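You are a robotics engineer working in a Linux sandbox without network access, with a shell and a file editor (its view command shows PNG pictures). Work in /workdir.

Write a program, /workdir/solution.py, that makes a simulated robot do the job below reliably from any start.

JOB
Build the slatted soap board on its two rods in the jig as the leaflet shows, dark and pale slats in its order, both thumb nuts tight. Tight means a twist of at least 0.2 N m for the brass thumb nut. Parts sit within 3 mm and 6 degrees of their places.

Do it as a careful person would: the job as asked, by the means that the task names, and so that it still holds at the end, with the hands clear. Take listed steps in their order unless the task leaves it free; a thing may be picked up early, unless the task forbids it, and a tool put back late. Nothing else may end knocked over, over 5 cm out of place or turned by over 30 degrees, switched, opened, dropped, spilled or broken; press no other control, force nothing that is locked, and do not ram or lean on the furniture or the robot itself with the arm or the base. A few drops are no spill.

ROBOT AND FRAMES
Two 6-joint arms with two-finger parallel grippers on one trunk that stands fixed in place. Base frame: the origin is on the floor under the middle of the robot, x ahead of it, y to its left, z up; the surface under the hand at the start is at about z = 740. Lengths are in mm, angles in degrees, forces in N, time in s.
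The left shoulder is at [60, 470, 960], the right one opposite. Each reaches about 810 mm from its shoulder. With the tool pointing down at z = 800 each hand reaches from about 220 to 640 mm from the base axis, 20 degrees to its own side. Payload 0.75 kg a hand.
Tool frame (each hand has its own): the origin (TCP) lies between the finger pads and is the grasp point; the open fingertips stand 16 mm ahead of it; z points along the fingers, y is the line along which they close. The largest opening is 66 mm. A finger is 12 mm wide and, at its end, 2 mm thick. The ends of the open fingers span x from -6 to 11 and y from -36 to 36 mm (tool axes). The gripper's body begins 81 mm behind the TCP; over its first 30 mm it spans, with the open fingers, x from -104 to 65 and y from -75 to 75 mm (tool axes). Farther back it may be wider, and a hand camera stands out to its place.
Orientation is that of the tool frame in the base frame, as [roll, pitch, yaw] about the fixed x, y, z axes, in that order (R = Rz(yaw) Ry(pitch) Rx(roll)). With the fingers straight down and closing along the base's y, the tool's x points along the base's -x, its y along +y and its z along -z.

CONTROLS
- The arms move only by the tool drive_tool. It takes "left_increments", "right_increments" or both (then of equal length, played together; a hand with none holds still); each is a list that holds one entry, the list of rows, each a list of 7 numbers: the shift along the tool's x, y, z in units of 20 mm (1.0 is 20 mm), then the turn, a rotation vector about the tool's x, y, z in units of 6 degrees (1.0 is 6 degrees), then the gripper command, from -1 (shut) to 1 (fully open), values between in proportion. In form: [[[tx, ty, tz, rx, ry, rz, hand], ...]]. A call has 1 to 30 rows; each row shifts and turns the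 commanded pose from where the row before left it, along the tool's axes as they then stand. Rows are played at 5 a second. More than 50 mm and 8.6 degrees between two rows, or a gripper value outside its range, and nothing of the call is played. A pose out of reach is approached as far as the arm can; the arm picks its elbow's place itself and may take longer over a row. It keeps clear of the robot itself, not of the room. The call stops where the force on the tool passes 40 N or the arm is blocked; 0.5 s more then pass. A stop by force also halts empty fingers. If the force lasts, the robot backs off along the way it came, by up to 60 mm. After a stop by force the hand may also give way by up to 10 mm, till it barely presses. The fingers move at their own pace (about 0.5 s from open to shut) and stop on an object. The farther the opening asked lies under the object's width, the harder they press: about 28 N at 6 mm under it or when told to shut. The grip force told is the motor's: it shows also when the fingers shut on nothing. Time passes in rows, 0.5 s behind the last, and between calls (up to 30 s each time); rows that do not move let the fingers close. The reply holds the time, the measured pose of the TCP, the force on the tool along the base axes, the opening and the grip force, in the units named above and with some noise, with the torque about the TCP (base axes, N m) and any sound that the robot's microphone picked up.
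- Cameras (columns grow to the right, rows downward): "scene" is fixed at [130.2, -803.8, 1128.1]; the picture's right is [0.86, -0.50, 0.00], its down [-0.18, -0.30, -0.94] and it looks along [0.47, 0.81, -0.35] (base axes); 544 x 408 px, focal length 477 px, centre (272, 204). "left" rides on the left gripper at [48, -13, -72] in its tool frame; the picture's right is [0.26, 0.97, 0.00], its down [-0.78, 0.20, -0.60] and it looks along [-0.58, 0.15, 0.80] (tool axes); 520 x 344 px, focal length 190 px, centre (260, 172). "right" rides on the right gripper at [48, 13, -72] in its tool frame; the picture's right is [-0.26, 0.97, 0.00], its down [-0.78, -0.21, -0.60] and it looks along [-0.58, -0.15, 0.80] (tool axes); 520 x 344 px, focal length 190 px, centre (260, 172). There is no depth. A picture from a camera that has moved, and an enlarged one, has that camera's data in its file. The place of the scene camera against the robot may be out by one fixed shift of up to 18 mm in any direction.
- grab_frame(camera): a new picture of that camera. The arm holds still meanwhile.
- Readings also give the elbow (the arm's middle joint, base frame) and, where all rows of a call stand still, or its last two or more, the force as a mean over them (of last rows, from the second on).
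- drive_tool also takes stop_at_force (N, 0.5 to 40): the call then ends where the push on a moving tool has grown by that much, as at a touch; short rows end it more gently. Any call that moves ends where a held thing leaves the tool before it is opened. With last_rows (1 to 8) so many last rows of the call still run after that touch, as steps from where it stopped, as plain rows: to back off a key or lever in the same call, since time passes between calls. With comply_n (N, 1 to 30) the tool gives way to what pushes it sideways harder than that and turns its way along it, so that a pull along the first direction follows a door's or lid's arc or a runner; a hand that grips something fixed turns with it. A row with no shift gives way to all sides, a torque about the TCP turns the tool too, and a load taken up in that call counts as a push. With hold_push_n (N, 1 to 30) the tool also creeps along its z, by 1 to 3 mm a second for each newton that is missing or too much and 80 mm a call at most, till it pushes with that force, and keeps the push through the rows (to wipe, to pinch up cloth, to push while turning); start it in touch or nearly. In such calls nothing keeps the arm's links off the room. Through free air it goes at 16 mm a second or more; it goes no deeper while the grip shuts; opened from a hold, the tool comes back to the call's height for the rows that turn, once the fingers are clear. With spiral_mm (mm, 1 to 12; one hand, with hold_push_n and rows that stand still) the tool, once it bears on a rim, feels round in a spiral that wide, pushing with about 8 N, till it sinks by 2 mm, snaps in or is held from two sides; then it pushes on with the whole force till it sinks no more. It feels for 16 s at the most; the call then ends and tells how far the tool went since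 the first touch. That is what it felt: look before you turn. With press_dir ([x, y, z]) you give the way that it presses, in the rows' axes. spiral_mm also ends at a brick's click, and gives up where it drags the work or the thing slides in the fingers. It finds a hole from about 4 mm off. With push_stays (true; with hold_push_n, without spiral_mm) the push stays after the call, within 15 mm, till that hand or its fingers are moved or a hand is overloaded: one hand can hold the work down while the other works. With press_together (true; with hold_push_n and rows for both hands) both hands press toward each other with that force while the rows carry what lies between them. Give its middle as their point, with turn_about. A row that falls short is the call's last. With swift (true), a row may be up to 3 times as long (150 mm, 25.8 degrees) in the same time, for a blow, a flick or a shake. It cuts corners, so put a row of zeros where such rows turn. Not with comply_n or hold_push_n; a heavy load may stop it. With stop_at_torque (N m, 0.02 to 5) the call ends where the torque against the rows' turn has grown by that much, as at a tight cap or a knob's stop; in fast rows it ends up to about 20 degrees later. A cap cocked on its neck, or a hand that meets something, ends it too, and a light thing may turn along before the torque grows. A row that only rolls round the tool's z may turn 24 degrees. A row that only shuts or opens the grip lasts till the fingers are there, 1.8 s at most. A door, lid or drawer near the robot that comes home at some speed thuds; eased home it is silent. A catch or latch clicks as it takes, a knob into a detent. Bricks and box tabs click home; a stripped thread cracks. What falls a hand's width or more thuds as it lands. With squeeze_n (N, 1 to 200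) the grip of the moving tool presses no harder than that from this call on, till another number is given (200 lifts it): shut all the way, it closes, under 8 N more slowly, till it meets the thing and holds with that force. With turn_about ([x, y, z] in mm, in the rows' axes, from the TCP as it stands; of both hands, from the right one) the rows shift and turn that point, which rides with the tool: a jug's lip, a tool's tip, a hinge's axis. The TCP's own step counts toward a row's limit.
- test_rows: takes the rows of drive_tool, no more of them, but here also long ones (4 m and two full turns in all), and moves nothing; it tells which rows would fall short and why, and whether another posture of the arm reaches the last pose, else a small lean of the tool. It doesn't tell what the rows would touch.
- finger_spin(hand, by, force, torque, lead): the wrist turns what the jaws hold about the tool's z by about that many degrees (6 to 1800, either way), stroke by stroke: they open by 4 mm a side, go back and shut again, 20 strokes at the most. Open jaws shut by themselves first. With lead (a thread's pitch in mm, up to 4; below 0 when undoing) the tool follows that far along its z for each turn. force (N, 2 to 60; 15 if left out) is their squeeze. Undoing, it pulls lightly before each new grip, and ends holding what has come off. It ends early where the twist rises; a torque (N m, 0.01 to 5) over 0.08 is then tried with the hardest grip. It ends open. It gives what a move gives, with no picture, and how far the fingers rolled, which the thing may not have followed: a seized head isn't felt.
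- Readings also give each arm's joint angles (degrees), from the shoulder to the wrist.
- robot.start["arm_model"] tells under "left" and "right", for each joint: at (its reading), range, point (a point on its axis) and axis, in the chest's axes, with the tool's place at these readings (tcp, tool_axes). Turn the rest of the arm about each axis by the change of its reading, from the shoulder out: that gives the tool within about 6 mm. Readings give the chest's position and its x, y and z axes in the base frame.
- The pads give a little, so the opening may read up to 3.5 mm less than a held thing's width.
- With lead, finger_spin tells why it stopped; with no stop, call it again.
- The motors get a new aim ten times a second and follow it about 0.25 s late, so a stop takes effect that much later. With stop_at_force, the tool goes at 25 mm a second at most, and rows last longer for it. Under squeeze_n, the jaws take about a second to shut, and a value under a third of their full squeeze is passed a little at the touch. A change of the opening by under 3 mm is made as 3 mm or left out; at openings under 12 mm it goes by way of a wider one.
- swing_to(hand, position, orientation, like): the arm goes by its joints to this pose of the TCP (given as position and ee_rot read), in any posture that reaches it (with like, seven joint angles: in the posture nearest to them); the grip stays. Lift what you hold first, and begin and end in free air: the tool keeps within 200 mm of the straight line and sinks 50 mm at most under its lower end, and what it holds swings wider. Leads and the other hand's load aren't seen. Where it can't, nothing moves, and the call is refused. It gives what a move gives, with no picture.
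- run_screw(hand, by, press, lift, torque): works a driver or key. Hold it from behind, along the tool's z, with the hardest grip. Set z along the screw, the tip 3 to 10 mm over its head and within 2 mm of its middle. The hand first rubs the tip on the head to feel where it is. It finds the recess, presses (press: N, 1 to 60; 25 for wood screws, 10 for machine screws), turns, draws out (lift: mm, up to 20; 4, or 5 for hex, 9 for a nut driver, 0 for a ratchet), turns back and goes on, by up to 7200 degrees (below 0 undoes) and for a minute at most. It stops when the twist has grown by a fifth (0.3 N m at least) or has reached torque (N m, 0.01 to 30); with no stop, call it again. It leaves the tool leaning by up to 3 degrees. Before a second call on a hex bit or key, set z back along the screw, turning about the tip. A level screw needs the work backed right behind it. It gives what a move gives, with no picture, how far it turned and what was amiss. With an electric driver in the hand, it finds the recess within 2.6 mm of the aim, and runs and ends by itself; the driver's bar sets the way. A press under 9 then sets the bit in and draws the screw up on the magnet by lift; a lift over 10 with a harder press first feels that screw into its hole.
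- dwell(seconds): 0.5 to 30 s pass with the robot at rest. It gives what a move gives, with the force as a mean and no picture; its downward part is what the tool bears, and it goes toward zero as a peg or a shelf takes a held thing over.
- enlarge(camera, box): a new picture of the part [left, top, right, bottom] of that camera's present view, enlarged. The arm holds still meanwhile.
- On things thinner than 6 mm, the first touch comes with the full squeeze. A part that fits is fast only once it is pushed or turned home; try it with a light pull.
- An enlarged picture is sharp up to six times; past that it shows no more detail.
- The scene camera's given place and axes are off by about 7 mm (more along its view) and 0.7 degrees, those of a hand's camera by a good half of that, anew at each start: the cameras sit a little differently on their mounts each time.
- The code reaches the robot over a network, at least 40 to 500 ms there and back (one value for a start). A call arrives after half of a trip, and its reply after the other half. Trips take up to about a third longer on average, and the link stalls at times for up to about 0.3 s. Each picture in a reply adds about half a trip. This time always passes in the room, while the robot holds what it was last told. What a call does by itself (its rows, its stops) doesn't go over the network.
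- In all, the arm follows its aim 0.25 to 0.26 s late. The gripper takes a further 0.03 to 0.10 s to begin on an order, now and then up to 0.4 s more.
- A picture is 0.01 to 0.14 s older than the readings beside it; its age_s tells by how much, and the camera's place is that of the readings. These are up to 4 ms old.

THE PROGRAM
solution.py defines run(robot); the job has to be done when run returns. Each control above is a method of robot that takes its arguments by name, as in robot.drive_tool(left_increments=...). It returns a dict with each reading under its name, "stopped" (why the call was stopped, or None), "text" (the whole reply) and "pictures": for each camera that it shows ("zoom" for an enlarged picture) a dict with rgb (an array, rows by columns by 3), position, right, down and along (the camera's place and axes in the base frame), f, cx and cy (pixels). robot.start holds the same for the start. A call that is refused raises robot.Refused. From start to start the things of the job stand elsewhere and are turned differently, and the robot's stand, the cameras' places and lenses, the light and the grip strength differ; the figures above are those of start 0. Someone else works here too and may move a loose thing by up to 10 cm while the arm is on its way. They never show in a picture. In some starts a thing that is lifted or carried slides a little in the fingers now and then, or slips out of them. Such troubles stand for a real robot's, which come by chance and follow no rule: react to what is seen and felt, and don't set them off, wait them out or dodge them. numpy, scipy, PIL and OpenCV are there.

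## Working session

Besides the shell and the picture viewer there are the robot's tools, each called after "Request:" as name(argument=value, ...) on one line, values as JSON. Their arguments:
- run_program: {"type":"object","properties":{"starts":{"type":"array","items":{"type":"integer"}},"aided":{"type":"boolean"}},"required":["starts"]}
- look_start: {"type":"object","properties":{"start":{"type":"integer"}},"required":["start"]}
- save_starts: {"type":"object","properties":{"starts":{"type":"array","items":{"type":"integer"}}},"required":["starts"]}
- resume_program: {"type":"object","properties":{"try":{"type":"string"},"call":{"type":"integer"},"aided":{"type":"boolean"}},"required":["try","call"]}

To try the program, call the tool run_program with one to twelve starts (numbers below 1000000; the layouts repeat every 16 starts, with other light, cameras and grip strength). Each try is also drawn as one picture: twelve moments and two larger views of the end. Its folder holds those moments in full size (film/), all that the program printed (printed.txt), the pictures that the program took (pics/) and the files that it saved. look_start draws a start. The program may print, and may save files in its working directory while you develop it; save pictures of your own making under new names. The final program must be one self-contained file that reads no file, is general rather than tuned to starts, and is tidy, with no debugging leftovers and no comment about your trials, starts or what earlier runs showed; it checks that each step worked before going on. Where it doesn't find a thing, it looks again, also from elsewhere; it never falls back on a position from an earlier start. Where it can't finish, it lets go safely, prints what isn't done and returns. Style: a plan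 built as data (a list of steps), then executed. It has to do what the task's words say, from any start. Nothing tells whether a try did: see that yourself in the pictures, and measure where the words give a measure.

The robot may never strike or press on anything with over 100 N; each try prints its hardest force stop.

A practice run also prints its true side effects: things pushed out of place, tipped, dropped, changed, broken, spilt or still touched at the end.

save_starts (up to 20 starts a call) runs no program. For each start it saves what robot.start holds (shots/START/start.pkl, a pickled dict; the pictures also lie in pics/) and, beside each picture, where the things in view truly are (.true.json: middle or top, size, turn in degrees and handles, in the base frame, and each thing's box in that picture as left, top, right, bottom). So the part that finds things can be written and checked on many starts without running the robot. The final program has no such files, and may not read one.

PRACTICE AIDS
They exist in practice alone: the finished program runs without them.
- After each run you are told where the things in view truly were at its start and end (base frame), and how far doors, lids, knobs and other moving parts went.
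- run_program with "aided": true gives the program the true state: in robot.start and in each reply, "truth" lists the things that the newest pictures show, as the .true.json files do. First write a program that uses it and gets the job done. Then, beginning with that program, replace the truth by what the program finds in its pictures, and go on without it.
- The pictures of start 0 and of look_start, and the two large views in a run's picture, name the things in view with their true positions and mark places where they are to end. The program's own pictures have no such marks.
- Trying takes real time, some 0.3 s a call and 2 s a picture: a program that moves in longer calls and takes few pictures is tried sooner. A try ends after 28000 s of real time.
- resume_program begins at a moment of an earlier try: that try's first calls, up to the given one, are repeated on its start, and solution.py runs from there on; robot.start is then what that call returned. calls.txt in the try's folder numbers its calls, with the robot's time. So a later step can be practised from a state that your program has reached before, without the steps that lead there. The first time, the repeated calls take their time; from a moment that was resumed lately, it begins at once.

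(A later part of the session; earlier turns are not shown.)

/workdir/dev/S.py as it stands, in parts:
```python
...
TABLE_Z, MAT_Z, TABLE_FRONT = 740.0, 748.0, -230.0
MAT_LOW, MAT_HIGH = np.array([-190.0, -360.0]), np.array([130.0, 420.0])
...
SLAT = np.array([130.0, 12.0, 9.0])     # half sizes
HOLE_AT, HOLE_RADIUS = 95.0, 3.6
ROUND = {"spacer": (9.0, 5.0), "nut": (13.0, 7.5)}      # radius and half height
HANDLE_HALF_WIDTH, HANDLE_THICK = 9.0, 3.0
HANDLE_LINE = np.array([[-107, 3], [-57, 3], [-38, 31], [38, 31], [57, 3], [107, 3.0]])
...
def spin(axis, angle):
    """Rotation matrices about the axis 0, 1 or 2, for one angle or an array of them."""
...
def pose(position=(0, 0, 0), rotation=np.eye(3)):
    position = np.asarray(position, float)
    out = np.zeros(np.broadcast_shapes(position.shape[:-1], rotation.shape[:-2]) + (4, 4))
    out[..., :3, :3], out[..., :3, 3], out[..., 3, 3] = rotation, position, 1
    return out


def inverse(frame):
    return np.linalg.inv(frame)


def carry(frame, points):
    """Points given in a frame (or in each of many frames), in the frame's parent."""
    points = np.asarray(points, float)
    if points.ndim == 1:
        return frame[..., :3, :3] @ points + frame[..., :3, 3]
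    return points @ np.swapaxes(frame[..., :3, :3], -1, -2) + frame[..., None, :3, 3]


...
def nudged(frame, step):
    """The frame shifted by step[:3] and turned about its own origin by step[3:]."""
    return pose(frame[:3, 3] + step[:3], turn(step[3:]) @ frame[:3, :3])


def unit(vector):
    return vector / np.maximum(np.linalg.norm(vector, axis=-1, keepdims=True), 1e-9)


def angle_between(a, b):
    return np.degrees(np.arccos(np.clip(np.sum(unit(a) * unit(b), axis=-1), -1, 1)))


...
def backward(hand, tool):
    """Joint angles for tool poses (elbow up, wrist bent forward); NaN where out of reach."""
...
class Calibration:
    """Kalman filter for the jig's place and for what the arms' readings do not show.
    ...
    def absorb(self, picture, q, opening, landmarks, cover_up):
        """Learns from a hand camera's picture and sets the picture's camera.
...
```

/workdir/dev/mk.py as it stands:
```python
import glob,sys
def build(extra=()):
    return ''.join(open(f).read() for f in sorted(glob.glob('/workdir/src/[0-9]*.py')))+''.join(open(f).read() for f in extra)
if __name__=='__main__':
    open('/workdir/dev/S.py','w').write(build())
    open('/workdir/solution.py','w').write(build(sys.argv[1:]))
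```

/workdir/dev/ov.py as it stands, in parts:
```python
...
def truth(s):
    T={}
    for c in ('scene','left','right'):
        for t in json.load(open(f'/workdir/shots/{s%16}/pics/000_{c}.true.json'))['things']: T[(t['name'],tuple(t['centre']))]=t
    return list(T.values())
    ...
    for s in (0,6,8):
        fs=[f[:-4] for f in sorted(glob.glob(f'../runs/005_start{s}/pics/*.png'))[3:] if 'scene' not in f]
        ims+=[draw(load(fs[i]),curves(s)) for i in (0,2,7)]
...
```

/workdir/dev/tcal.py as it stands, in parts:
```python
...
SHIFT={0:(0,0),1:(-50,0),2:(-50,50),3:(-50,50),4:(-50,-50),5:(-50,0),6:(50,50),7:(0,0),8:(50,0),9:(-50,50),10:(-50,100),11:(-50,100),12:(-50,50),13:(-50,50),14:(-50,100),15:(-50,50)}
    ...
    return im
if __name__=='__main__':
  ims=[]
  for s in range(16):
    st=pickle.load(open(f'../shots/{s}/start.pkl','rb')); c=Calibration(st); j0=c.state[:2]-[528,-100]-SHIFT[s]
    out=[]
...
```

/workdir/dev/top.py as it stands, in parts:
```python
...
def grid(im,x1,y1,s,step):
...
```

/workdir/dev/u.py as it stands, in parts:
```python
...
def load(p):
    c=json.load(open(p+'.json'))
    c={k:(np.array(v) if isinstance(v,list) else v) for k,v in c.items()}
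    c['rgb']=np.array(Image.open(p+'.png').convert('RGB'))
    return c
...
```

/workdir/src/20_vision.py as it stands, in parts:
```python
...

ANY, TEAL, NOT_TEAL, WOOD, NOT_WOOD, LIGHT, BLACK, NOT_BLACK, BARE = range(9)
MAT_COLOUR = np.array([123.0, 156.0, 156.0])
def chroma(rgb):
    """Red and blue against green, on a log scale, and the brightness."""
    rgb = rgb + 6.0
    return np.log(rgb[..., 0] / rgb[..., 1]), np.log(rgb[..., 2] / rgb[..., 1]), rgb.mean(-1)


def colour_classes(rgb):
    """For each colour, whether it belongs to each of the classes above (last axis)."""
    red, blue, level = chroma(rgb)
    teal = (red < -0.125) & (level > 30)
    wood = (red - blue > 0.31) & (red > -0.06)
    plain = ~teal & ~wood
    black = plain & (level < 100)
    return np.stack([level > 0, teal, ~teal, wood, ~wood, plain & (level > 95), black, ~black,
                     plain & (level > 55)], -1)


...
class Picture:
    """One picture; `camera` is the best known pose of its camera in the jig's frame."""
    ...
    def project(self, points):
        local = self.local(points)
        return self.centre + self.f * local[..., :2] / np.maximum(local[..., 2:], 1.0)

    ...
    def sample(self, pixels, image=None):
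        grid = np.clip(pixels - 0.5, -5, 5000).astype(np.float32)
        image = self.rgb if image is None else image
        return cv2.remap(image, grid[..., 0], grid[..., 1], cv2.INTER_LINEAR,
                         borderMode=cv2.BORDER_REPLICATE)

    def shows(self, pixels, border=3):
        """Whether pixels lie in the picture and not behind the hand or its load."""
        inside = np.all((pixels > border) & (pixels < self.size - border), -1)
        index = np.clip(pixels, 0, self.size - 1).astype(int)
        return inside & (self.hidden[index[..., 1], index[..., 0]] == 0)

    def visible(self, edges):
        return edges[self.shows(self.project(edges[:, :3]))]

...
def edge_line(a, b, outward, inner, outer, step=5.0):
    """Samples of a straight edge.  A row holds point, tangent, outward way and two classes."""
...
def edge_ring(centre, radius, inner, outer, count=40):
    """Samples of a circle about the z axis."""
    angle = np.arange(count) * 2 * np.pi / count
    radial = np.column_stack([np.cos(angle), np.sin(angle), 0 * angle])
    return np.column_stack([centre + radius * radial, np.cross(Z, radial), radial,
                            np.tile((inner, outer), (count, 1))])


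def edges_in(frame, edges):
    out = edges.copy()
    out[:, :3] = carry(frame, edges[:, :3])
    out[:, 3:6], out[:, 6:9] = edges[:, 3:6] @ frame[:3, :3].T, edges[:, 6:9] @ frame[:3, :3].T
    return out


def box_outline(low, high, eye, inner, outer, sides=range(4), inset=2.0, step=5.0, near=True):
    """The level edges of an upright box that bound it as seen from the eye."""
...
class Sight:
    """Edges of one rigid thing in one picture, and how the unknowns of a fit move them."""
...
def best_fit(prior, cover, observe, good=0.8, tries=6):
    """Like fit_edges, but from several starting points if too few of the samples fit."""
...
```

```bash
cd /workdir/src; cat > 40_parts.py <<'EOF'


# ---------------------------------------------------------------------------------------------
# The parts and how they are found


def cylinder_edges(radius, low, high, eye, inner, outer, count=36, step=2.0):
    """Outline of a cylinder about the z axis, as seen from the eye."""
    rows, distance = [], np.hypot(eye[0], eye[1])
    for height, cap_shows in ((high, eye[2] > high), (low, eye[2] < low)):
        ring = edge_ring(height * Z, radius, inner, outer, count)
        rows.append(ring[(ring[:, 6:9] @ eye > radius) != cap_shows])
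    if distance > 1.5 * radius:
        for side in (-1, 1):
            out = spin(2, side * np.degrees(np.arccos(radius / distance))) @ unit(eye * [1, 1, 0])
            rows.append(edge_line(radius * out + low * Z, radius * out + high * Z, out, inner,
                                  outer, step))
    return np.vstack(rows)


def hole_edges(centre, radius, around, count=16):
    ring = edge_ring(centre, radius, around, ANY, count)
    ring[:, 6:9] *= -1
    return ring


def box_corners(half):
    return np.array([[x, y, z] for x in (-1, 1) for y in (-1, 1) for z in (-1, 1)]) * half


@dataclass(eq=False)
class Part:
    """A part.  Its z runs through its holes, its x along a slat or the handle."""
    kind: str                       # "spacer", "nut", "slat" or "handle"
    frame: np.ndarray
    shade: str = ""                 # of a slat: "dark" or "pale"
    failures: int = 0

    @property
    def centre(self):
        return self.frame[:3, 3]

    def own_edges(self, eye):
        """Edges seen from the eye, in the part's own frame."""
        if self.kind == "spacer":
            radius, half = ROUND["spacer"]
            return cylinder_edges(radius, -half, half, eye, DULL, ANY)
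        if self.kind == "nut":
            radius, half = ROUND["nut"]
            return cylinder_edges(radius, -half, half, eye, WOOD, NOT_WOOD)
        if self.kind == "slat":
            rows = [box_outline(-SLAT, SLAT, eye, WOOD, ANY, (2, 3), 3, 4, False),
                    box_outline(-SLAT, SLAT, eye, WOOD, ANY, (0, 1), 2, 1.5, False)]
            return np.vstack(rows + [hole_edges([side * HOLE_AT, 0, SLAT[2]], HOLE_RADIUS, WOOD)
                                     for side in (-1, 1)])
        rows = []
        for side in (-1, 1):
            y, foot = side * HANDLE_HALF_WIDTH, HANDLE_LINE[-1]
            sink = HANDLE_THICK * (side * eye[1] > HANDLE_HALF_WIDTH)
            for a, b in zip(HANDLE_LINE, HANDLE_LINE[1:]):
                rows.append(edge_line([a[0], y, a[1] - sink], [b[0], y, b[1] - sink], side * Y,
                                      NOT_TEAL, ANY, 3.0))
            sink = HANDLE_THICK * (side * eye[0] > foot[0])
            rows.append(edge_line(*([side * foot[0], y, foot[1] - sink] for y in (-7, 7)),
                                  side * X, NOT_TEAL, ANY, 1.2))
            rows.append(hole_edges([side * HOLE_AT, 0, HANDLE_THICK], HOLE_RADIUS, NOT_TEAL))
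        return np.vstack(rows)

    def own_boxes(self):
        """Boxes that fill the part, each a frame and half sizes, in the part's own frame."""
        if self.kind == "slat":
            return [(pose(), SLAT)]
        if self.kind in ROUND:
            return [(pose(), np.array(ROUND[self.kind])[[0, 0, 1]])]
        boxes = []
        for a, b in zip(HANDLE_LINE, HANDLE_LINE[1:]):
            (x, z), (run, rise) = (a + b) / 2, b - a
            boxes.append((pose([x, 0, z], spin(1, -np.degrees(np.arctan2(rise, run))))
                          @ pose(-HANDLE_THICK / 2 * Z),
                          np.array([np.hypot(run, rise) / 2, HANDLE_HALF_WIDTH, HANDLE_THICK / 2])))
        return boxes

    def boxes(self):
        return [(self.frame @ frame, half) for frame, half in self.own_boxes()]

    def outline(self, picture, margin=0):
        if self.kind in ROUND:
            radius, half = ROUND[self.kind]
            rims = [edge_ring(z * Z, radius, ANY, ANY, 16)[:, :3] for z in (-half, half)]
            return picture.outline(carry(self.frame, np.vstack(rims)), margin)
        return boxes_outline(picture, self.boxes(), margin)


def boxes_outline(picture, boxes, margin=0):
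    mask = np.zeros_like(picture.hidden)
    for frame, half in boxes:
        mask |= picture.outline(carry(frame, box_corners(half)), margin)
    return mask


def fit_part(part, pictures, spread, tries=3):
    """The part's best pose near its given one, and the share of its edges that then fit.

    spread tells how far it may shift along, and turn about, its own axes.
    """
    def observe(step):
        frame = part.frame @ nudged(pose(), step)
        return [Sight(picture, picture.visible(edges_in(frame, part.own_edges(carry(
            inverse(frame), picture.camera[:3, 3])))), frame[:3, 3],
            np.kron(np.eye(2), part.frame[:3, :3]), worth=60) for picture in pictures]

    step, _, counts = best_fit(np.zeros(6), np.diag(np.square(spread)), observe, tries=tries)
    fitting, total = counts.sum(0)
    return part.frame @ nudged(pose(), step), fitting / max(total, 20)


def mat_border(point):
    """How far a point lies outside the mat (below 0 inside), and the way out from there."""
    middle, corner = (MAT_LOW + MAT_HIGH) / 2, 12.0
    beyond = np.abs(point[:2] - middle) - (MAT_HIGH - MAT_LOW) / 2 + corner
    out = np.maximum(beyond, 0) if beyond.max() > 0 else 1.0 * (beyond == beyond.max())
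    return (np.linalg.norm(np.maximum(beyond, 0)) + min(beyond.max(), 0) - corner,
            np.r_[unit(out * np.sign(point[:2] - middle)), 0])


def resting_poses(part, doubt):
    """Ways in which a part can rest about where it is: pairs of a pose and its spread."""
    outside, out = mat_border(part.centre)
    if part.kind in ROUND:
        radius, half = ROUND[part.kind]
        ways = [(MAT_Z, 0, 1.0)] * (outside < 5)
        if outside > -4:
            ways += [(TABLE_Z, 0, 1.0), (TABLE_Z, 33, 9.0), (TABLE_Z, 90, 6.0)]
        poses = []
        for level, lean, play in ways:
            height = level + radius * np.sin(np.radians(lean)) + half * np.cos(np.radians(lean))
            axes = spin(2, np.degrees(np.arctan2(out[1], out[0]))) @ spin(1, lean)
            poses.append((pose([*part.centre[:2], height], axes), [doubt] * 3 + [play, play, 0.1]))
        return poses
    along = unit(part.frame[:3, 0] * [1, 1, 0])
    axes = np.column_stack([along, np.cross(Z, along), Z])
    lift = SLAT[2] if part.kind == "slat" else 0.0
    poses = [(pose([*part.centre[:2], MAT_Z + lift], axes), [doubt, doubt, 0.7, 0.5, 0.2, doubt / 2])]
    if part.kind == "slat" and outside > -6:
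        poses = poses * (outside < 6) + [
            (pose([*part.centre[:2], TABLE_Z + lift], axes), [doubt, doubt, 0.7, 0.5, 0.2, doubt / 2]),
            (pose([*part.centre[:2], MAT_Z + lift - 3], axes), [doubt, doubt, 2.5, 12, 1.5, doubt / 2])]
    return poses


def settle_part(part, pictures, doubt):
    """Fits a lying part to the pictures in each way that it can rest; returns the share that fits."""
    fits = []
    for k, (frame, spread) in enumerate(resting_poses(part, doubt)):
        cover = np.diag(np.square(spread))
        if part.kind in ROUND:
            cover[:3, :3] = frame[:3, :3].T @ np.diag([doubt, doubt, 0.7]) ** 2 @ frame[:3, :3]
        frame, share = fit_part(Part(part.kind, frame), pictures, cover)
        fits.append((share - 0.02 * k, frame))
    share, part.frame = max(fits, key=lambda fit: fit[0])
    return share


class Floor:
    """Maps of the mat and its surroundings, as the pictures show them on a level plane."""

    CELL, BORDER = 2.0, 130.0

    def __init__(self, pictures):
        self.pictures = pictures
        axes = [np.arange(low - self.BORDER, high + self.BORDER, self.CELL)
                for low, high in zip(MAT_LOW, MAT_HIGH)]
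        self.grid = np.stack(np.meshgrid(*axes, indexing="ij"), -1)
        self.masks = [picture.hidden.copy() for picture in pictures]

    def explain(self, boxes):
        """Leaves what shows these boxes out of all later maps."""
        for picture, mask in zip(self.pictures, self.masks):
            mask |= boxes_outline(picture, boxes, 1)

    def votes(self, height, judge):
        """Mean of judge(colours) over the pictures that show a place, and 0 where none does."""
        points = np.dstack([self.grid, np.full(self.grid.shape[:2], height)])
        total, weight = np.zeros(points.shape[:2]), np.full(points.shape[:2], 0.01)
        for picture, mask in zip(self.pictures, self.masks):
            pixels, local = picture.project(points), points - picture.camera[:3, 3]
            steep = -local[..., 2] / np.linalg.norm(local, axis=-1)
            seen = (picture.shows(pixels) & (picture.local(points)[..., 2] > 30) & (steep > 0.55)
                    & (picture.sample(pixels, mask) == 0)) * steep ** 4
            total += seen * picture.sample(pixels, judge(picture.rgb).astype(np.float32))
            weight += seen
        return (total / weight).astype(np.float32)

    def within(self, margin):
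        return np.all((self.grid > MAT_LOW - margin) & (self.grid < MAT_HIGH + margin), -1)

    def best_strip(self, votes, length, width):
        """Score and pose of the strip that best covers the votes and has none beside it."""
        size, best = int(np.hypot(*votes.shape) / 2), (-1.0, None)
        small = cv2.resize(votes, None, fx=0.5, fy=0.5, interpolation=cv2.INTER_AREA)
        cells, middle = np.array([length, width]) / (2 * self.CELL), np.array(small.shape) / 2 - 0.5
        for heading in np.arange(0, 180, 2.5):
            axes = spin(2, heading)
            origin = middle - axes[:2, :2] @ [size / 2, size / 2]
            turned = cv2.warpAffine(small, np.column_stack([axes[:2, :2], origin])[::-1], (size, size),
                                    flags=cv2.INTER_LINEAR | cv2.WARP_INVERSE_MAP)
            inner, wider = (cv2.blur(turned, tuple(int(n) | 1 for n in cells + more))
                            for more in ((0, -1), (6, 5)))
            _, score, _, place = cv2.minMaxLoc(1.4 * inner - wider)
            if score > best[0]:
                index = 2 * (axes[:2, :2] @ place + origin) + 0.5
                best = (score, pose([*(self.grid[0, 0] + self.CELL * index), MAT_Z], axes))
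        return best

    def discs(self, votes, radius):
        """Places where a disc covers the votes and has none around it, best first."""
        away = self.CELL * np.hypot(*np.mgrid[-11:12, -11:12])
        inner, ring = away < radius - 1.5, (away > radius + 4) & (away < radius + 9)
        score = cv2.filter2D(votes, -1, (inner / inner.sum() - ring / ring.sum()).astype(np.float32))
        peaks = (score > 0.55) & (score >= cv2.dilate(score, np.ones((9, 9))))
        return self.grid[peaks][np.argsort(-score[peaks])]


def wood_votes(rgb):
    return 2.0 * colour_classes(rgb)[..., WOOD] - 1


def steel_votes(rgb):
    return 1 - 2.0 * colour_classes(rgb)[..., TEAL]


def spacer_votes(rgb):
    return 2.0 * colour_classes(rgb)[..., DULL] - 1


def slat_shade(part, pictures):
    """Dark or pale, by the colour of the slat's top."""
    points = carry(part.frame, [[x, 0, SLAT[2]] for x in range(-85, 86, 5)])
    colours = np.vstack([picture.sample(picture.project(points)[None])[0][
        picture.shows(picture.project(points))] for picture in pictures])
    return "dark" if np.median(chroma(colours)[0]) > 0.22 else "pale"


def find_parts(pictures, fixed):
    """All loose parts that the pictures show; fixed holds the boxes of the jig and its stack."""
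    floor, parts = Floor(pictures), []
    floor.explain(fixed)
    strips = (("slat", MAT_Z + 16, wood_votes, 70, 2 * SLAT[:2], 8),
              ("handle", MAT_Z + 12, steel_votes, -6, (214, 18), 2))
    for kind, height, judge, margin, size, most in strips:
        for _ in range(most):
            score, frame = floor.best_strip(floor.votes(height, judge) * floor.within(margin), *size)
            if score < 0.4:
                break
            part = Part(kind, frame)
            if settle_part(part, pictures, 5.0) > 0.45:
                part.shade = slat_shade(part, pictures) if kind == "slat" else ""
                parts.append(part)
            floor.explain(part.boxes())
    for kind, judge in (("nut", wood_votes), ("spacer", spacer_votes)):
        radius, half = ROUND[kind]
        for place in floor.discs(floor.votes(MAT_Z + half, judge) * floor.within(38), radius):
            part = Part(kind, pose([*place, MAT_Z + half]))
            if (settle_part(part, pictures, 2.5) > 0.45
                    and all(np.linalg.norm(part.centre - other.centre) > 14 for other in parts)):
                parts.append(part)
                floor.explain(part.boxes())
    return parts
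EOF
python3 - <<'EOF'
s=open('40_parts.py').read()
s=s.replace('''def fit_part(part, pictures, spread, tries=3):''','''def fit_part(part, pictures, cover, tries=3):''').replace("spread tells how far it may shift along, and turn about, its own axes.","cover is the covariance of its shift along, and its turn about, its own axes.").replace("np.diag(np.square(spread)), observe, tries=tries)","cover, observe, tries=tries)")
open('40_parts.py','w').write(s)
s=open('20_vision.py').read()
s=s.replace("NOT_BLACK, BARE = range(9)","NOT_BLACK, BARE, DULL = range(10)").replace("plain & (level > 55)], -1)","plain & (level > 55), plain & (level < 135)], -1)")
open('20_vision.py','w').write(s)
EOF
cd ../dev; python3 mk.py; cat > tdet.py <<'EOF'
from tcal import *
import ov
FIXED=[(pose([0,0,755]),np.array([28,110,7.])),(pose([0,0,757]),np.array([20,142.3,9.]))]+[(pose([0,y,840]),np.array([3,3,75.])) for y in (-95,95)]
def report(s,parts):
    off=np.r_[np.add([528,-100],SHIFT[s%16]),0]; T=ov.truth(s)
    for p in parts:
        t=min(T,key=lambda t:np.linalg.norm(t['centre']-off-p.centre)); e=p.centre-(t['centre']-off)
        print('  ',p.kind,p.shade,p.centre.round(),'tilt %.0f'%angle_between(p.frame[:3,2],Z),'| err',e.round(1) if np.linalg.norm(e)<25 else None,t['name'][:9],t['tilt'])
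if __name__=='__main__':
  ims=[]
  for s in (0,6,8,11):
    st=pickle.load(open(f'../shots/{s}/start.pkl','rb')); c=Calibration(st); P=[]
    fs=[f[:-4] for f in sorted(glob.glob(f'../runs/005_start{s}/pics/*.png')) if 'scene' not in f]; fs[:2]=fs[1::-1]
    for f in fs:
        h='left' if 'left' in f else 'right'; p=Picture(u.load(f),h,c.gains[h]); q=backward(h,p.told@inverse(c.lens[h]))
        if q[4]<5 or abs(q[3])>120: print('odd',q)
        c.absorb(p,q,66.,marks,lambda p:0); P.append(p)
    print(s,[round(p.counts[:,0].sum()/p.counts[:,1].sum(),2) for p in P])
    t=time.time(); parts=find_parts(P[2:],FIXED); print(time.time()-t); report(s,parts)
EOF
python3 tdet.py
```

```text
0 [np.float64(0.93), np.float64(0.89), np.float64(0.92), np.float64(0.92), np.float64(0.91), np.float64(0.88), np.float64(0.89), np.float64(0.92), np.float64(0.94), np.float64(0.93), np.float64(0.87)]Traceback (most recent call last):
  File "/workdir/dev/tdet.py", line 19, in <module>
    t=time.time(); parts=find_parts(P[2:],FIXED); print(time.time()-t); report(s,parts)
                         ~~~~~~~~~~^^^^^^^^^^^^^
  File "/workdir/dev/S.py", line 854, in find_parts
    if settle_part(part, pictures, 5.0) > 0.45:
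       ~~~~~~~~~~~^^^^^^^^^^^^^^^^^^^^^
  File "/workdir/dev/S.py", line 752, in settle_part
    for k, (frame, spread) in enumerate(resting_poses(part, doubt)):
                                        ~~~~~~~~~~~~~^^^^^^^^^^^^^
  File "/workdir/dev/S.py", line 743, in resting_poses
    poses = poses * (outside < 6) + [
            ~~~~~~^~~~~~~~~~~~~~~
TypeError: can't multiply sequence by non-int of type 'numpy.bool'
```

```bash
cd /workdir/dev; sed -i 's/poses = poses \* (outside < 6) + \[/poses = (poses if outside < 6 else []) + [/; s/ways = \[(MAT_Z, 0, 1.0)\] \* (outside < 5)/ways = [(MAT_Z, 0, 1.0)] if outside < 5 else []/' ../src/40_parts.py; python3 mk.py; sed -i 's/round(p.counts\[:,0\].sum()\/p.counts\[:,1\].sum(),2)/round(float(p.counts[:,0].sum()\/p.counts[:,1].sum()),2)/' tcal.py tdet.py; python3 tdet.py
```

```text
0 [0.93, 0.89, 0.92, 0.92, 0.91, 0.88, 0.89, 0.92, 0.94, 0.93, 0.87]
14.755231618881226
   slat dark [-30. 239. 757.] tilt 0 | err [-0.1  0.4  0.2] dark teak 0
   slat dark [-30. 185. 757.] tilt 0 | err [-0.1  0.3  0.2] dark teak 0
   slat pale [-30. 348. 757.] tilt 1 | err [-0.2  0.6  0.3] pale ash  0
   slat pale [-30. 294. 757.] tilt 1 | err [-0.2  0.5  0.2] pale ash  0
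   slat pale [-242. -306.  747.] tilt 68 | err None slat spac 0
   slat dark [ 43. 448. 750.] tilt 0 | err [-0.2  0.1  0.6] dark teak 0
   handle  [-107.  -27.  748.] tilt 0 | err [ -0.    0.1 -14.7] steel han 0
   handle  [-107.  -27.  748.] tilt 0 | err [ -0.    0.1 -14.7] steel han 0
   nut  [-189. -310.  750.] tilt 1 | err None slat spac 0
   nut  [ -30. -300.  755.] tilt 0 | err None slat spac 0
   nut  [-149.  348.  757.] tilt 1 | err None pale ash  0
   nut  [ 90. 349. 755.] tilt 1 | err None dark teak 0
   nut  [ 90. 293. 755.] tilt 1 | err None pale ash  0
   nut  [-149.  185.  757.] tilt 1 | err None dark teak 0
   spacer  [-114. -307.  755.] tilt 1 | err [0.1 0.7 2.4] slat spac 0
   spacer  [ 123. -246.  753.] tilt 0 | err [ 0.4 -1.   0.1] slat spac 0
   spacer  [ 103. -333.  753.] tilt 0 | err [ 0.5 -1.2  0.4] slat spac 0
   spacer  [ 119. -141.  754.] tilt 0 | err [ 0.1 -1.1  1.1] slat spac 0
   spacer  [101. -28. 754.] tilt 0 | err [ 0.8 -0.2  0.6] slat spac 0
   spacer  [ -28. -190.  754.] tilt 1 | err [-0.7  0.5  1. ] slat spac 0
   spacer  [  50. -273.  753.] tilt 0 | err [ 1.  -0.1  0.5] slat spac 0
   spacer  [-199. -102.  750.] tilt 25 | err [ 0.1 -0.1  0.7] slat spac 28
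   spacer  [  13. -299.  754.] tilt 0 | err [ 0.8 -0.   0.6] slat spac 0
   spacer  [ 39. -83. 754.] tilt 0 | err [ 1.  -0.3  0.5] slat spac 0
   spacer  [ -29. -364.  749.] tilt 47 | err None slat spac 0
6 [0.9, 0.89, 0.81, 0.83, 0.84, 0.8, 0.92, 0.84, 0.82, 0.75, 0.77]
13.84421682357788
   slat dark [-30. 239. 757.] tilt 0 | err [0.2 0.4 0.3] dark teak 0
   slat dark [-30. 185. 757.] tilt 0 | err [0.1 0.3 0.1] dark teak 0
   slat pale [-30. 293. 757.] tilt 0 | err [0.1 0.4 0.2] pale ash  0
   slat pale [-30. 347. 757.] tilt 0 | err [0.1 0.4 0.2] pale ash  0
   slat dark [-30. 401. 757.] tilt 0 | err [ 0.1  0.4 -0.1] dark teak 0
   handle  [-120.   -0.  748.] tilt 0 | err [  0.1  -0.1 -14.8] steel han 0
   handle  [-120.   -0.  748.] tilt 0 | err [  0.1  -0.1 -14.8] steel han 0
   nut  [-182. -269.  753.] tilt 1 | err [ 0.1  0.3 -1.6] brass thu 0
   nut  [-188. -168.  754.] tilt 1 | err [ 0.  -0.6 -1.4] brass thu 0
   nut  [ 91. 295. 755.] tilt 1 | err None pale ash  0
   nut  [-149.  185.  757.] tilt 1 | err None dark teak 0
   nut  [ 91. 239. 755.] tilt 1 | err None dark teak 0
   nut  [-149.  349.  755.] tilt 1 | err None pale ash  0
   spacer  [  35. -287.  753.] tilt 0 | err [ 0.2 -0.6  0.5] slat spac 0
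   spacer  [ -75. -197.  755.] tilt 2 | err [-0.6  0.1  1.7] slat spac 0
   spacer  [  74. -272.  753.] tilt 0 | err [ 0.6 -1.  -0.1] slat spac 0
   spacer  [ -36. -267.  754.] tilt 1 | err [-0.   0.3  0.6] slat spac 0
   spacer  [ 137. -352.  749.] tilt 32 | err [-0.6 -1.   0.3] slat spac 34
   spacer  [  71. -354.  754.] tilt 0 | err [-0.1 -0.5  0.5] slat spac 0
   spacer  [ 102. -103.  753.] tilt 0 | err None slat spac 0
   spacer  [ 53. -78. 753.] tilt 0 | err None slat spac 0
8 [0.97, 0.89, 0.83, 0.94, 0.9, 0.85, 0.93, 0.84, 0.83, 0.65, 0.76]
11.96735405921936
   slat dark [-30. 239. 757.] tilt 0 | err [0.1 0.1 0.5] dark teak 0
   slat pale [-30. 347. 758.] tilt 1 | err [-0.1  0.4  0.9] pale ash  0
   slat dark [-30. 185. 757.] tilt 0 | err [0.1 0.  0.4] dark teak 0
   slat pale [-30. 293. 758.] tilt 0 | err [-0.   0.2  1.1] pale ash  0
   slat dark [-30. 401. 757.] tilt 0 | err [0.2 0.1 0.3] dark teak 0
   handle  [-120.    0.  749.] tilt 0 | err [  0.    0.3 -14.4] steel han 0
   handle  [-120.    0.  749.] tilt 0 | err [  0.    0.3 -14.4] steel han 0
   nut  [-173.  -86.  754.] tilt 1 | err None slat spac 0
   nut  [ 127. -191.  755.] tilt 0 | err None slat spac 0
   nut  [ 91. 292. 755.] tilt 1 | err None pale ash  0
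   nut  [ 91. 349. 755.] tilt 1 | err None pale ash  0
   nut  [-148.  239.  758.] tilt 1 | err None dark teak 0
   nut  [-149.  349.  756.] tilt 1 | err None pale ash  0
   nut  [-149.  402.  755.] tilt 1 | err None dark teak 0
   nut  [-148.  185.  757.] tilt 1 | err None dark teak 0
   spacer  [-155. -181.  755.] tilt 2 | err [0.4 0.2 2.3] slat spac 0
   spacer  [ 72.  23. 753.] tilt 0 | err [ 0.9 -0.   0.4] slat spac 0
   spacer  [ -88. -319.  753.] tilt 0 | err [ 0.2 -0.4  0.1] slat spac 0
   spacer  [-58. -17. 754.] tilt 1 | err [ 0.2 -0.2  1. ] slat spac 0
   spacer  [-153. -232.  755.] tilt 2 | err [0.2 0.3 2.4] slat spac 0
   spacer  [ -54. -105.  755.] tilt 1 | err [-0.1 -0.3  1.7] slat spac 0
   spacer  [ 124. -260.  753.] tilt 0 | err [ 0.9 -0.6  0.1] slat spac 0
   spacer  [-195. -197.  751.] tilt 42 | err [ 0.5 -0.3  0.5] slat spac 43
   spacer  [-173. -286.  755.] tilt 1 | err [0.3 0.5 2.3] slat spac 0
   spacer  [  89. -123.  753.] tilt 0 | err [ 0.6 -0.6 -0.3] slat spac 0
   spacer  [-151. -366.  749.] tilt 53 | err None slat spac 0
11 [0.97, 0.89, 0.93, 0.9, 0.84, 0.89, 0.9, 0.88, 0.88, 0.94, 0.91]
11.218065977096558
   slat dark [-30. 185. 757.] tilt 1 | err [0.4 0.4 0.4] dark teak 0
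   slat dark [-30. 240. 757.] tilt 0 | err [0.3 0.5 0.3] dark teak 0
   slat pale [-30. 293. 758.] tilt 1 | err [0.3 0.4 1. ] pale ash  0
   slat pale [-30. 347. 758.] tilt 0 | err [0.4 0.3 1.1] pale ash  0
   handle  [-131.   13.  749.] tilt 0 | err [  0.1   0.8 -14. ] steel han 0
   handle  [-197.  398.  748.] tilt 0 | err None dark teak 11
   nut  [  37. -312.  754.] tilt 1 | err None slat spac 0
   nut  [-114. -234.  753.] tilt 1 | err None slat spac 0
   nut  [-181.  407.  756.] tilt 0 | err None dark teak 11
   nut  [-149.  186.  757.] tilt 0 | err None dark teak 0
   nut  [ 89. 185. 755.] tilt 0 | err None dark teak 0
   spacer  [ -13. -168.  754.] tilt 1 | err [0.2 0.1 0.8] slat spac 0
   spacer  [ -47. -113.  754.] tilt 0 | err [ 0.2 -0.1  0.6] slat spac 0
   spacer  [-175. -265.  754.] tilt 1 | err [0.1 0.3 1.1] slat spac 0
   spacer  [-187. -220.  754.] tilt 0 | err [-0.1 -0.3  0.6] slat spac 0
   spacer  [-123. -294.  754.] tilt 1 | err [0.1 0.3 1.1] slat spac 0
   spacer  [ 112. -323.  753.] tilt 0 | err [0.7 0.  0.4] slat spac 0
   spacer  [-45.  21. 754.] tilt 1 | err [-0.2 -0.   0.5] slat spac 0
   spacer  [  42. -358.  751.] tilt 124 | err [-0.4 -0.9 -2.4] slat spac 0
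   spacer  [ 42. -71. 753.] tilt 0 | err [ 0.4 -0.1  0.4] slat spac 0
   spacer  [-202.  -27.  750.] tilt 88 | err [-0.2 -0.   1.2] slat spac 90
   spacer  [-121.  -33.  755.] tilt 1 | err None steel han 0
```

```bash
cd /workdir/src; python3 - <<'EOF'
s=open('40_parts.py').read()
a=s.index('class Floor:')
s=s[:a]+'''class Floor:
    """Maps of the mat and its surroundings, as the pictures show them on a level plane."""

    CELL, BORDER, LEVEL = 2.0, 130.0, MAT_Z + 10.0

    def __init__(self, pictures):
        axes = [np.arange(low - self.BORDER, high + self.BORDER, self.CELL)
                for low, high in zip(MAT_LOW, MAT_HIGH)]
        self.grid = np.stack(np.meshgrid(*axes, indexing="ij"), -1)
        points = np.dstack([self.grid, np.full(self.grid.shape[:2], self.LEVEL)])
        self.views = []
        for picture in pictures:
            pixels, steep = picture.project(points), unit(picture.camera[:3, 3] - points)[..., 2]
            seen = picture.shows(pixels) & (picture.local(points)[..., 2] > 30) & (steep > 0.5)
            self.views.append((picture, pixels, colour_classes(picture.sample(pixels)),
                               (seen * steep ** 4).astype(np.float32)))

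    def explain(self, boxes):
        """Leaves what shows these boxes out of all later maps."""
        for picture, pixels, _, weight in self.views:
            weight *= picture.sample(pixels, boxes_outline(picture, boxes, 1)) == 0

    def share(self, colour, margin):
        """How far each place up to a margin outside the mat shows a class of colours."""
        total = sum(classes[..., colour] * weight for _, _, classes, weight in self.views)
        inside = np.all((self.grid > MAT_LOW - margin) & (self.grid < MAT_HIGH + margin), -1)
        return total * inside / (sum(view[3] for view in self.views) + np.float32(0.01))

    def best_strip(self, share, length, width):
        """Score and pose of the strip that best covers a colour and has none of it beside it."""
        small = cv2.resize(share, None, fx=0.5, fy=0.5, interpolation=cv2.INTER_AREA)
        size, best = int(np.hypot(*small.shape)), (0.0, None)
        cells, middle = np.array([length, width]) / (2 * self.CELL), np.array(small.shape) / 2 - 0.5
        for heading in np.arange(0, 180, 2.5):
            axes = spin(2, heading)
            place = np.column_stack([axes[:2, :2], middle - axes[:2, :2] @ [size / 2, size / 2]])
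            turned = cv2.warpAffine(small, place[::-1], (size, size),
                                    flags=cv2.INTER_LINEAR | cv2.WARP_INVERSE_MAP)
            inner, wider = (cv2.blur(turned, tuple(int(n) | 1 for n in cells + more))
                            for more in ((0, -1), (6, 7)))
            _, score, _, peak = cv2.minMaxLoc(1.5 * inner - wider)
            if score > best[0]:
                index = 2 * (place @ [*peak, 1]) + 0.5
                best = (score, pose([*(self.grid[0, 0] + self.CELL * index), MAT_Z], axes))
        return best

    def discs(self, share, radius):
        """Places where a disc covers a colour and has none of it around it, best first."""
        away = self.CELL * np.hypot(*np.mgrid[-11:12, -11:12])
        inner, ring = away < radius - 1.5, (away > radius + 5) & (away < radius + 10)
        score = cv2.filter2D(share, -1, (inner / inner.sum() - ring / ring.sum()).astype(np.float32))
        peaks = (score > 0.4) & (score >= cv2.dilate(score, np.ones((9, 9))))
        return self.grid[peaks][np.argsort(-score[peaks])]


def best_views(part, pictures, count=2):
    """The pictures that show most of a part, and from nearest."""
    def merit(picture):
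        points = carry(part.frame, part.own_edges(300 * Z)[:, :3])
        return (np.mean(picture.shows(picture.project(points))) ** 2 * picture.f
                / np.linalg.norm(part.centre - picture.camera[:3, 3]) ** 2)

    return sorted(pictures, key=merit, reverse=True)[:count]


def slat_shade(part, pictures):
    """Dark or pale, by the colour of the slat's top."""
    points = carry(part.frame, [[x, 0, SLAT[2]] for x in range(-85, 86, 5)])
    colours = np.vstack([picture.sample(picture.project(points)[None])[0][
        picture.shows(picture.project(points))] for picture in pictures])
    return "dark" if np.median(chroma(colours)[0]) > 0.22 else "pale"


def find_parts(pictures, fixed):
    """All loose parts that the pictures show; fixed holds the boxes of the jig and its stack."""
    floor, parts = Floor(pictures), []
    floor.explain(fixed)

    def confirm(part, doubt):
        views = best_views(part, pictures)
        if (settle_part(part, views, doubt) > 0.45
                and all(np.linalg.norm(part.centre - other.centre) > 14 for other in parts)):
            part.shade = slat_shade(part, views) if part.kind == "slat" else ""
            parts.append(part)
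        floor.explain(part.boxes())

    for kind, colour, margin, size, most in (("slat", WOOD, 100, 2 * SLAT[:2], 7),
                                             ("handle", NOT_TEAL, -6, (214, 18), 2)):
        for _ in range(most):
            score, frame = floor.best_strip(floor.share(colour, margin), *size)
            if score < 0.4:
                break
            confirm(Part(kind, frame), 5.0)
    for kind, colour in (("nut", WOOD), ("spacer", DULL)):
        radius, half = ROUND[kind]
        for place in floor.discs(floor.share(colour, 38), radius):
            confirm(Part(kind, pose([*place, MAT_Z + half])), 2.5)
    return parts
'''
open('40_parts.py','w').write(s)
EOF
cd ../dev; python3 mk.py; python3 - <<'EOF'
s=open('tdet.py').read()
a=s.index('def report'); b=s.index("if __name__")
s=s[:a]+'''def report(s,parts,T=None):
    off=np.r_[np.add([528,-100],SHIFT[s%16]),0]; T=T or ov.truth(s); n={}; used=set()
    for p in parts:
        t=min(T,key=lambda t:np.linalg.norm(t['centre']-off-p.centre)); e=p.centre-(t['centre']-off)+[0,0,15*(p.kind=='handle')]; tl=angle_between(p.frame[:3,2],Z); tl=min(tl,180-tl)
        n[p.kind]=n.get(p.kind,0)+1
        if np.linalg.norm(e)<25: used.add(id(t))
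        if (np.linalg.norm(e)>3 or abs(tl-t['tilt'])>8 or p.shade not in t['name']) and not (p.kind=='nut' and tl<5): print('  ',p.kind,p.shade,p.centre.round(),'tilt %.0f'%tl,'| err',e.round(1) if np.linalg.norm(e)<25 else None,t['name'][:9],t['tilt'])
    print('  ',n,'missed',[(t['name'],(t['centre']-off).tolist(),t['tilt']) for t in T if id(t) not in used])
'''+s[b:]
open('tdet.py','w').write(s)
EOF
python3 tdet.py
```

```text
0 [0.93, 0.89, 0.92, 0.92, 0.91, 0.88, 0.89, 0.92, 0.94, 0.93, 0.87]
3.660051107406616
   nut  [160. 447. 754.] tilt 22 | err None dark teak 0
   spacer  [-196.   39.  749.] tilt 76 | err None steel han 0
   {'slat': 4, 'handle': 1, 'nut': 4, 'spacer': 11} missed [('dark teak slat', [43.0, 448.0, 749.0], 0)]
6 [0.9, 0.89, 0.81, 0.83, 0.84, 0.8, 0.92, 0.84, 0.82, 0.75, 0.77]
2.525564670562744
   spacer  [ 137. -352.  750.] tilt 57 | err [-1.1 -0.7  0.8] slat spac 34
   spacer  [ 102. -104.  753.] tilt 0 | err None slat spac 0
   spacer  [ 53. -78. 753.] tilt 0 | err None slat spac 0
   spacer  [-196.  295.  749.] tilt 82 | err None pale ash  0
   {'slat': 3, 'handle': 1, 'nut': 5, 'spacer': 9} missed [('slat spacer', [128.0, -219.0, 753.0], 0), ('dark teak slat', [-30.0, 401.0, 757.0], 0), ('pale ash slat', [-30.0, 347.0, 757.0], 0), ('slat spacer', [79.0, -184.0, 753.0], 0)]
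8 [0.97, 0.89, 0.83, 0.94, 0.9, 0.85, 0.93, 0.84, 0.83, 0.65, 0.76]
1.9001433849334717
   {'slat': 4, 'handle': 1, 'nut': 4, 'spacer': 10} missed [('dark teak slat', [-30.0, 401.0, 757.0], 0)]
11 [0.97, 0.89, 0.93, 0.9, 0.84, 0.89, 0.9, 0.88, 0.88, 0.94, 0.91]
2.1718757152557373
   slat dark [-77. 240. 757.] tilt 0 | err None dark teak 0
   handle  [-197.  399.  748.] tilt 0 | err None dark teak 11
   {'slat': 4, 'handle': 2, 'nut': 2, 'spacer': 10} missed [('dark teak slat', [-61.0, 428.0, 756.0], 11), ('dark teak slat', [-30.0, 239.0, 757.0], 0)]
```

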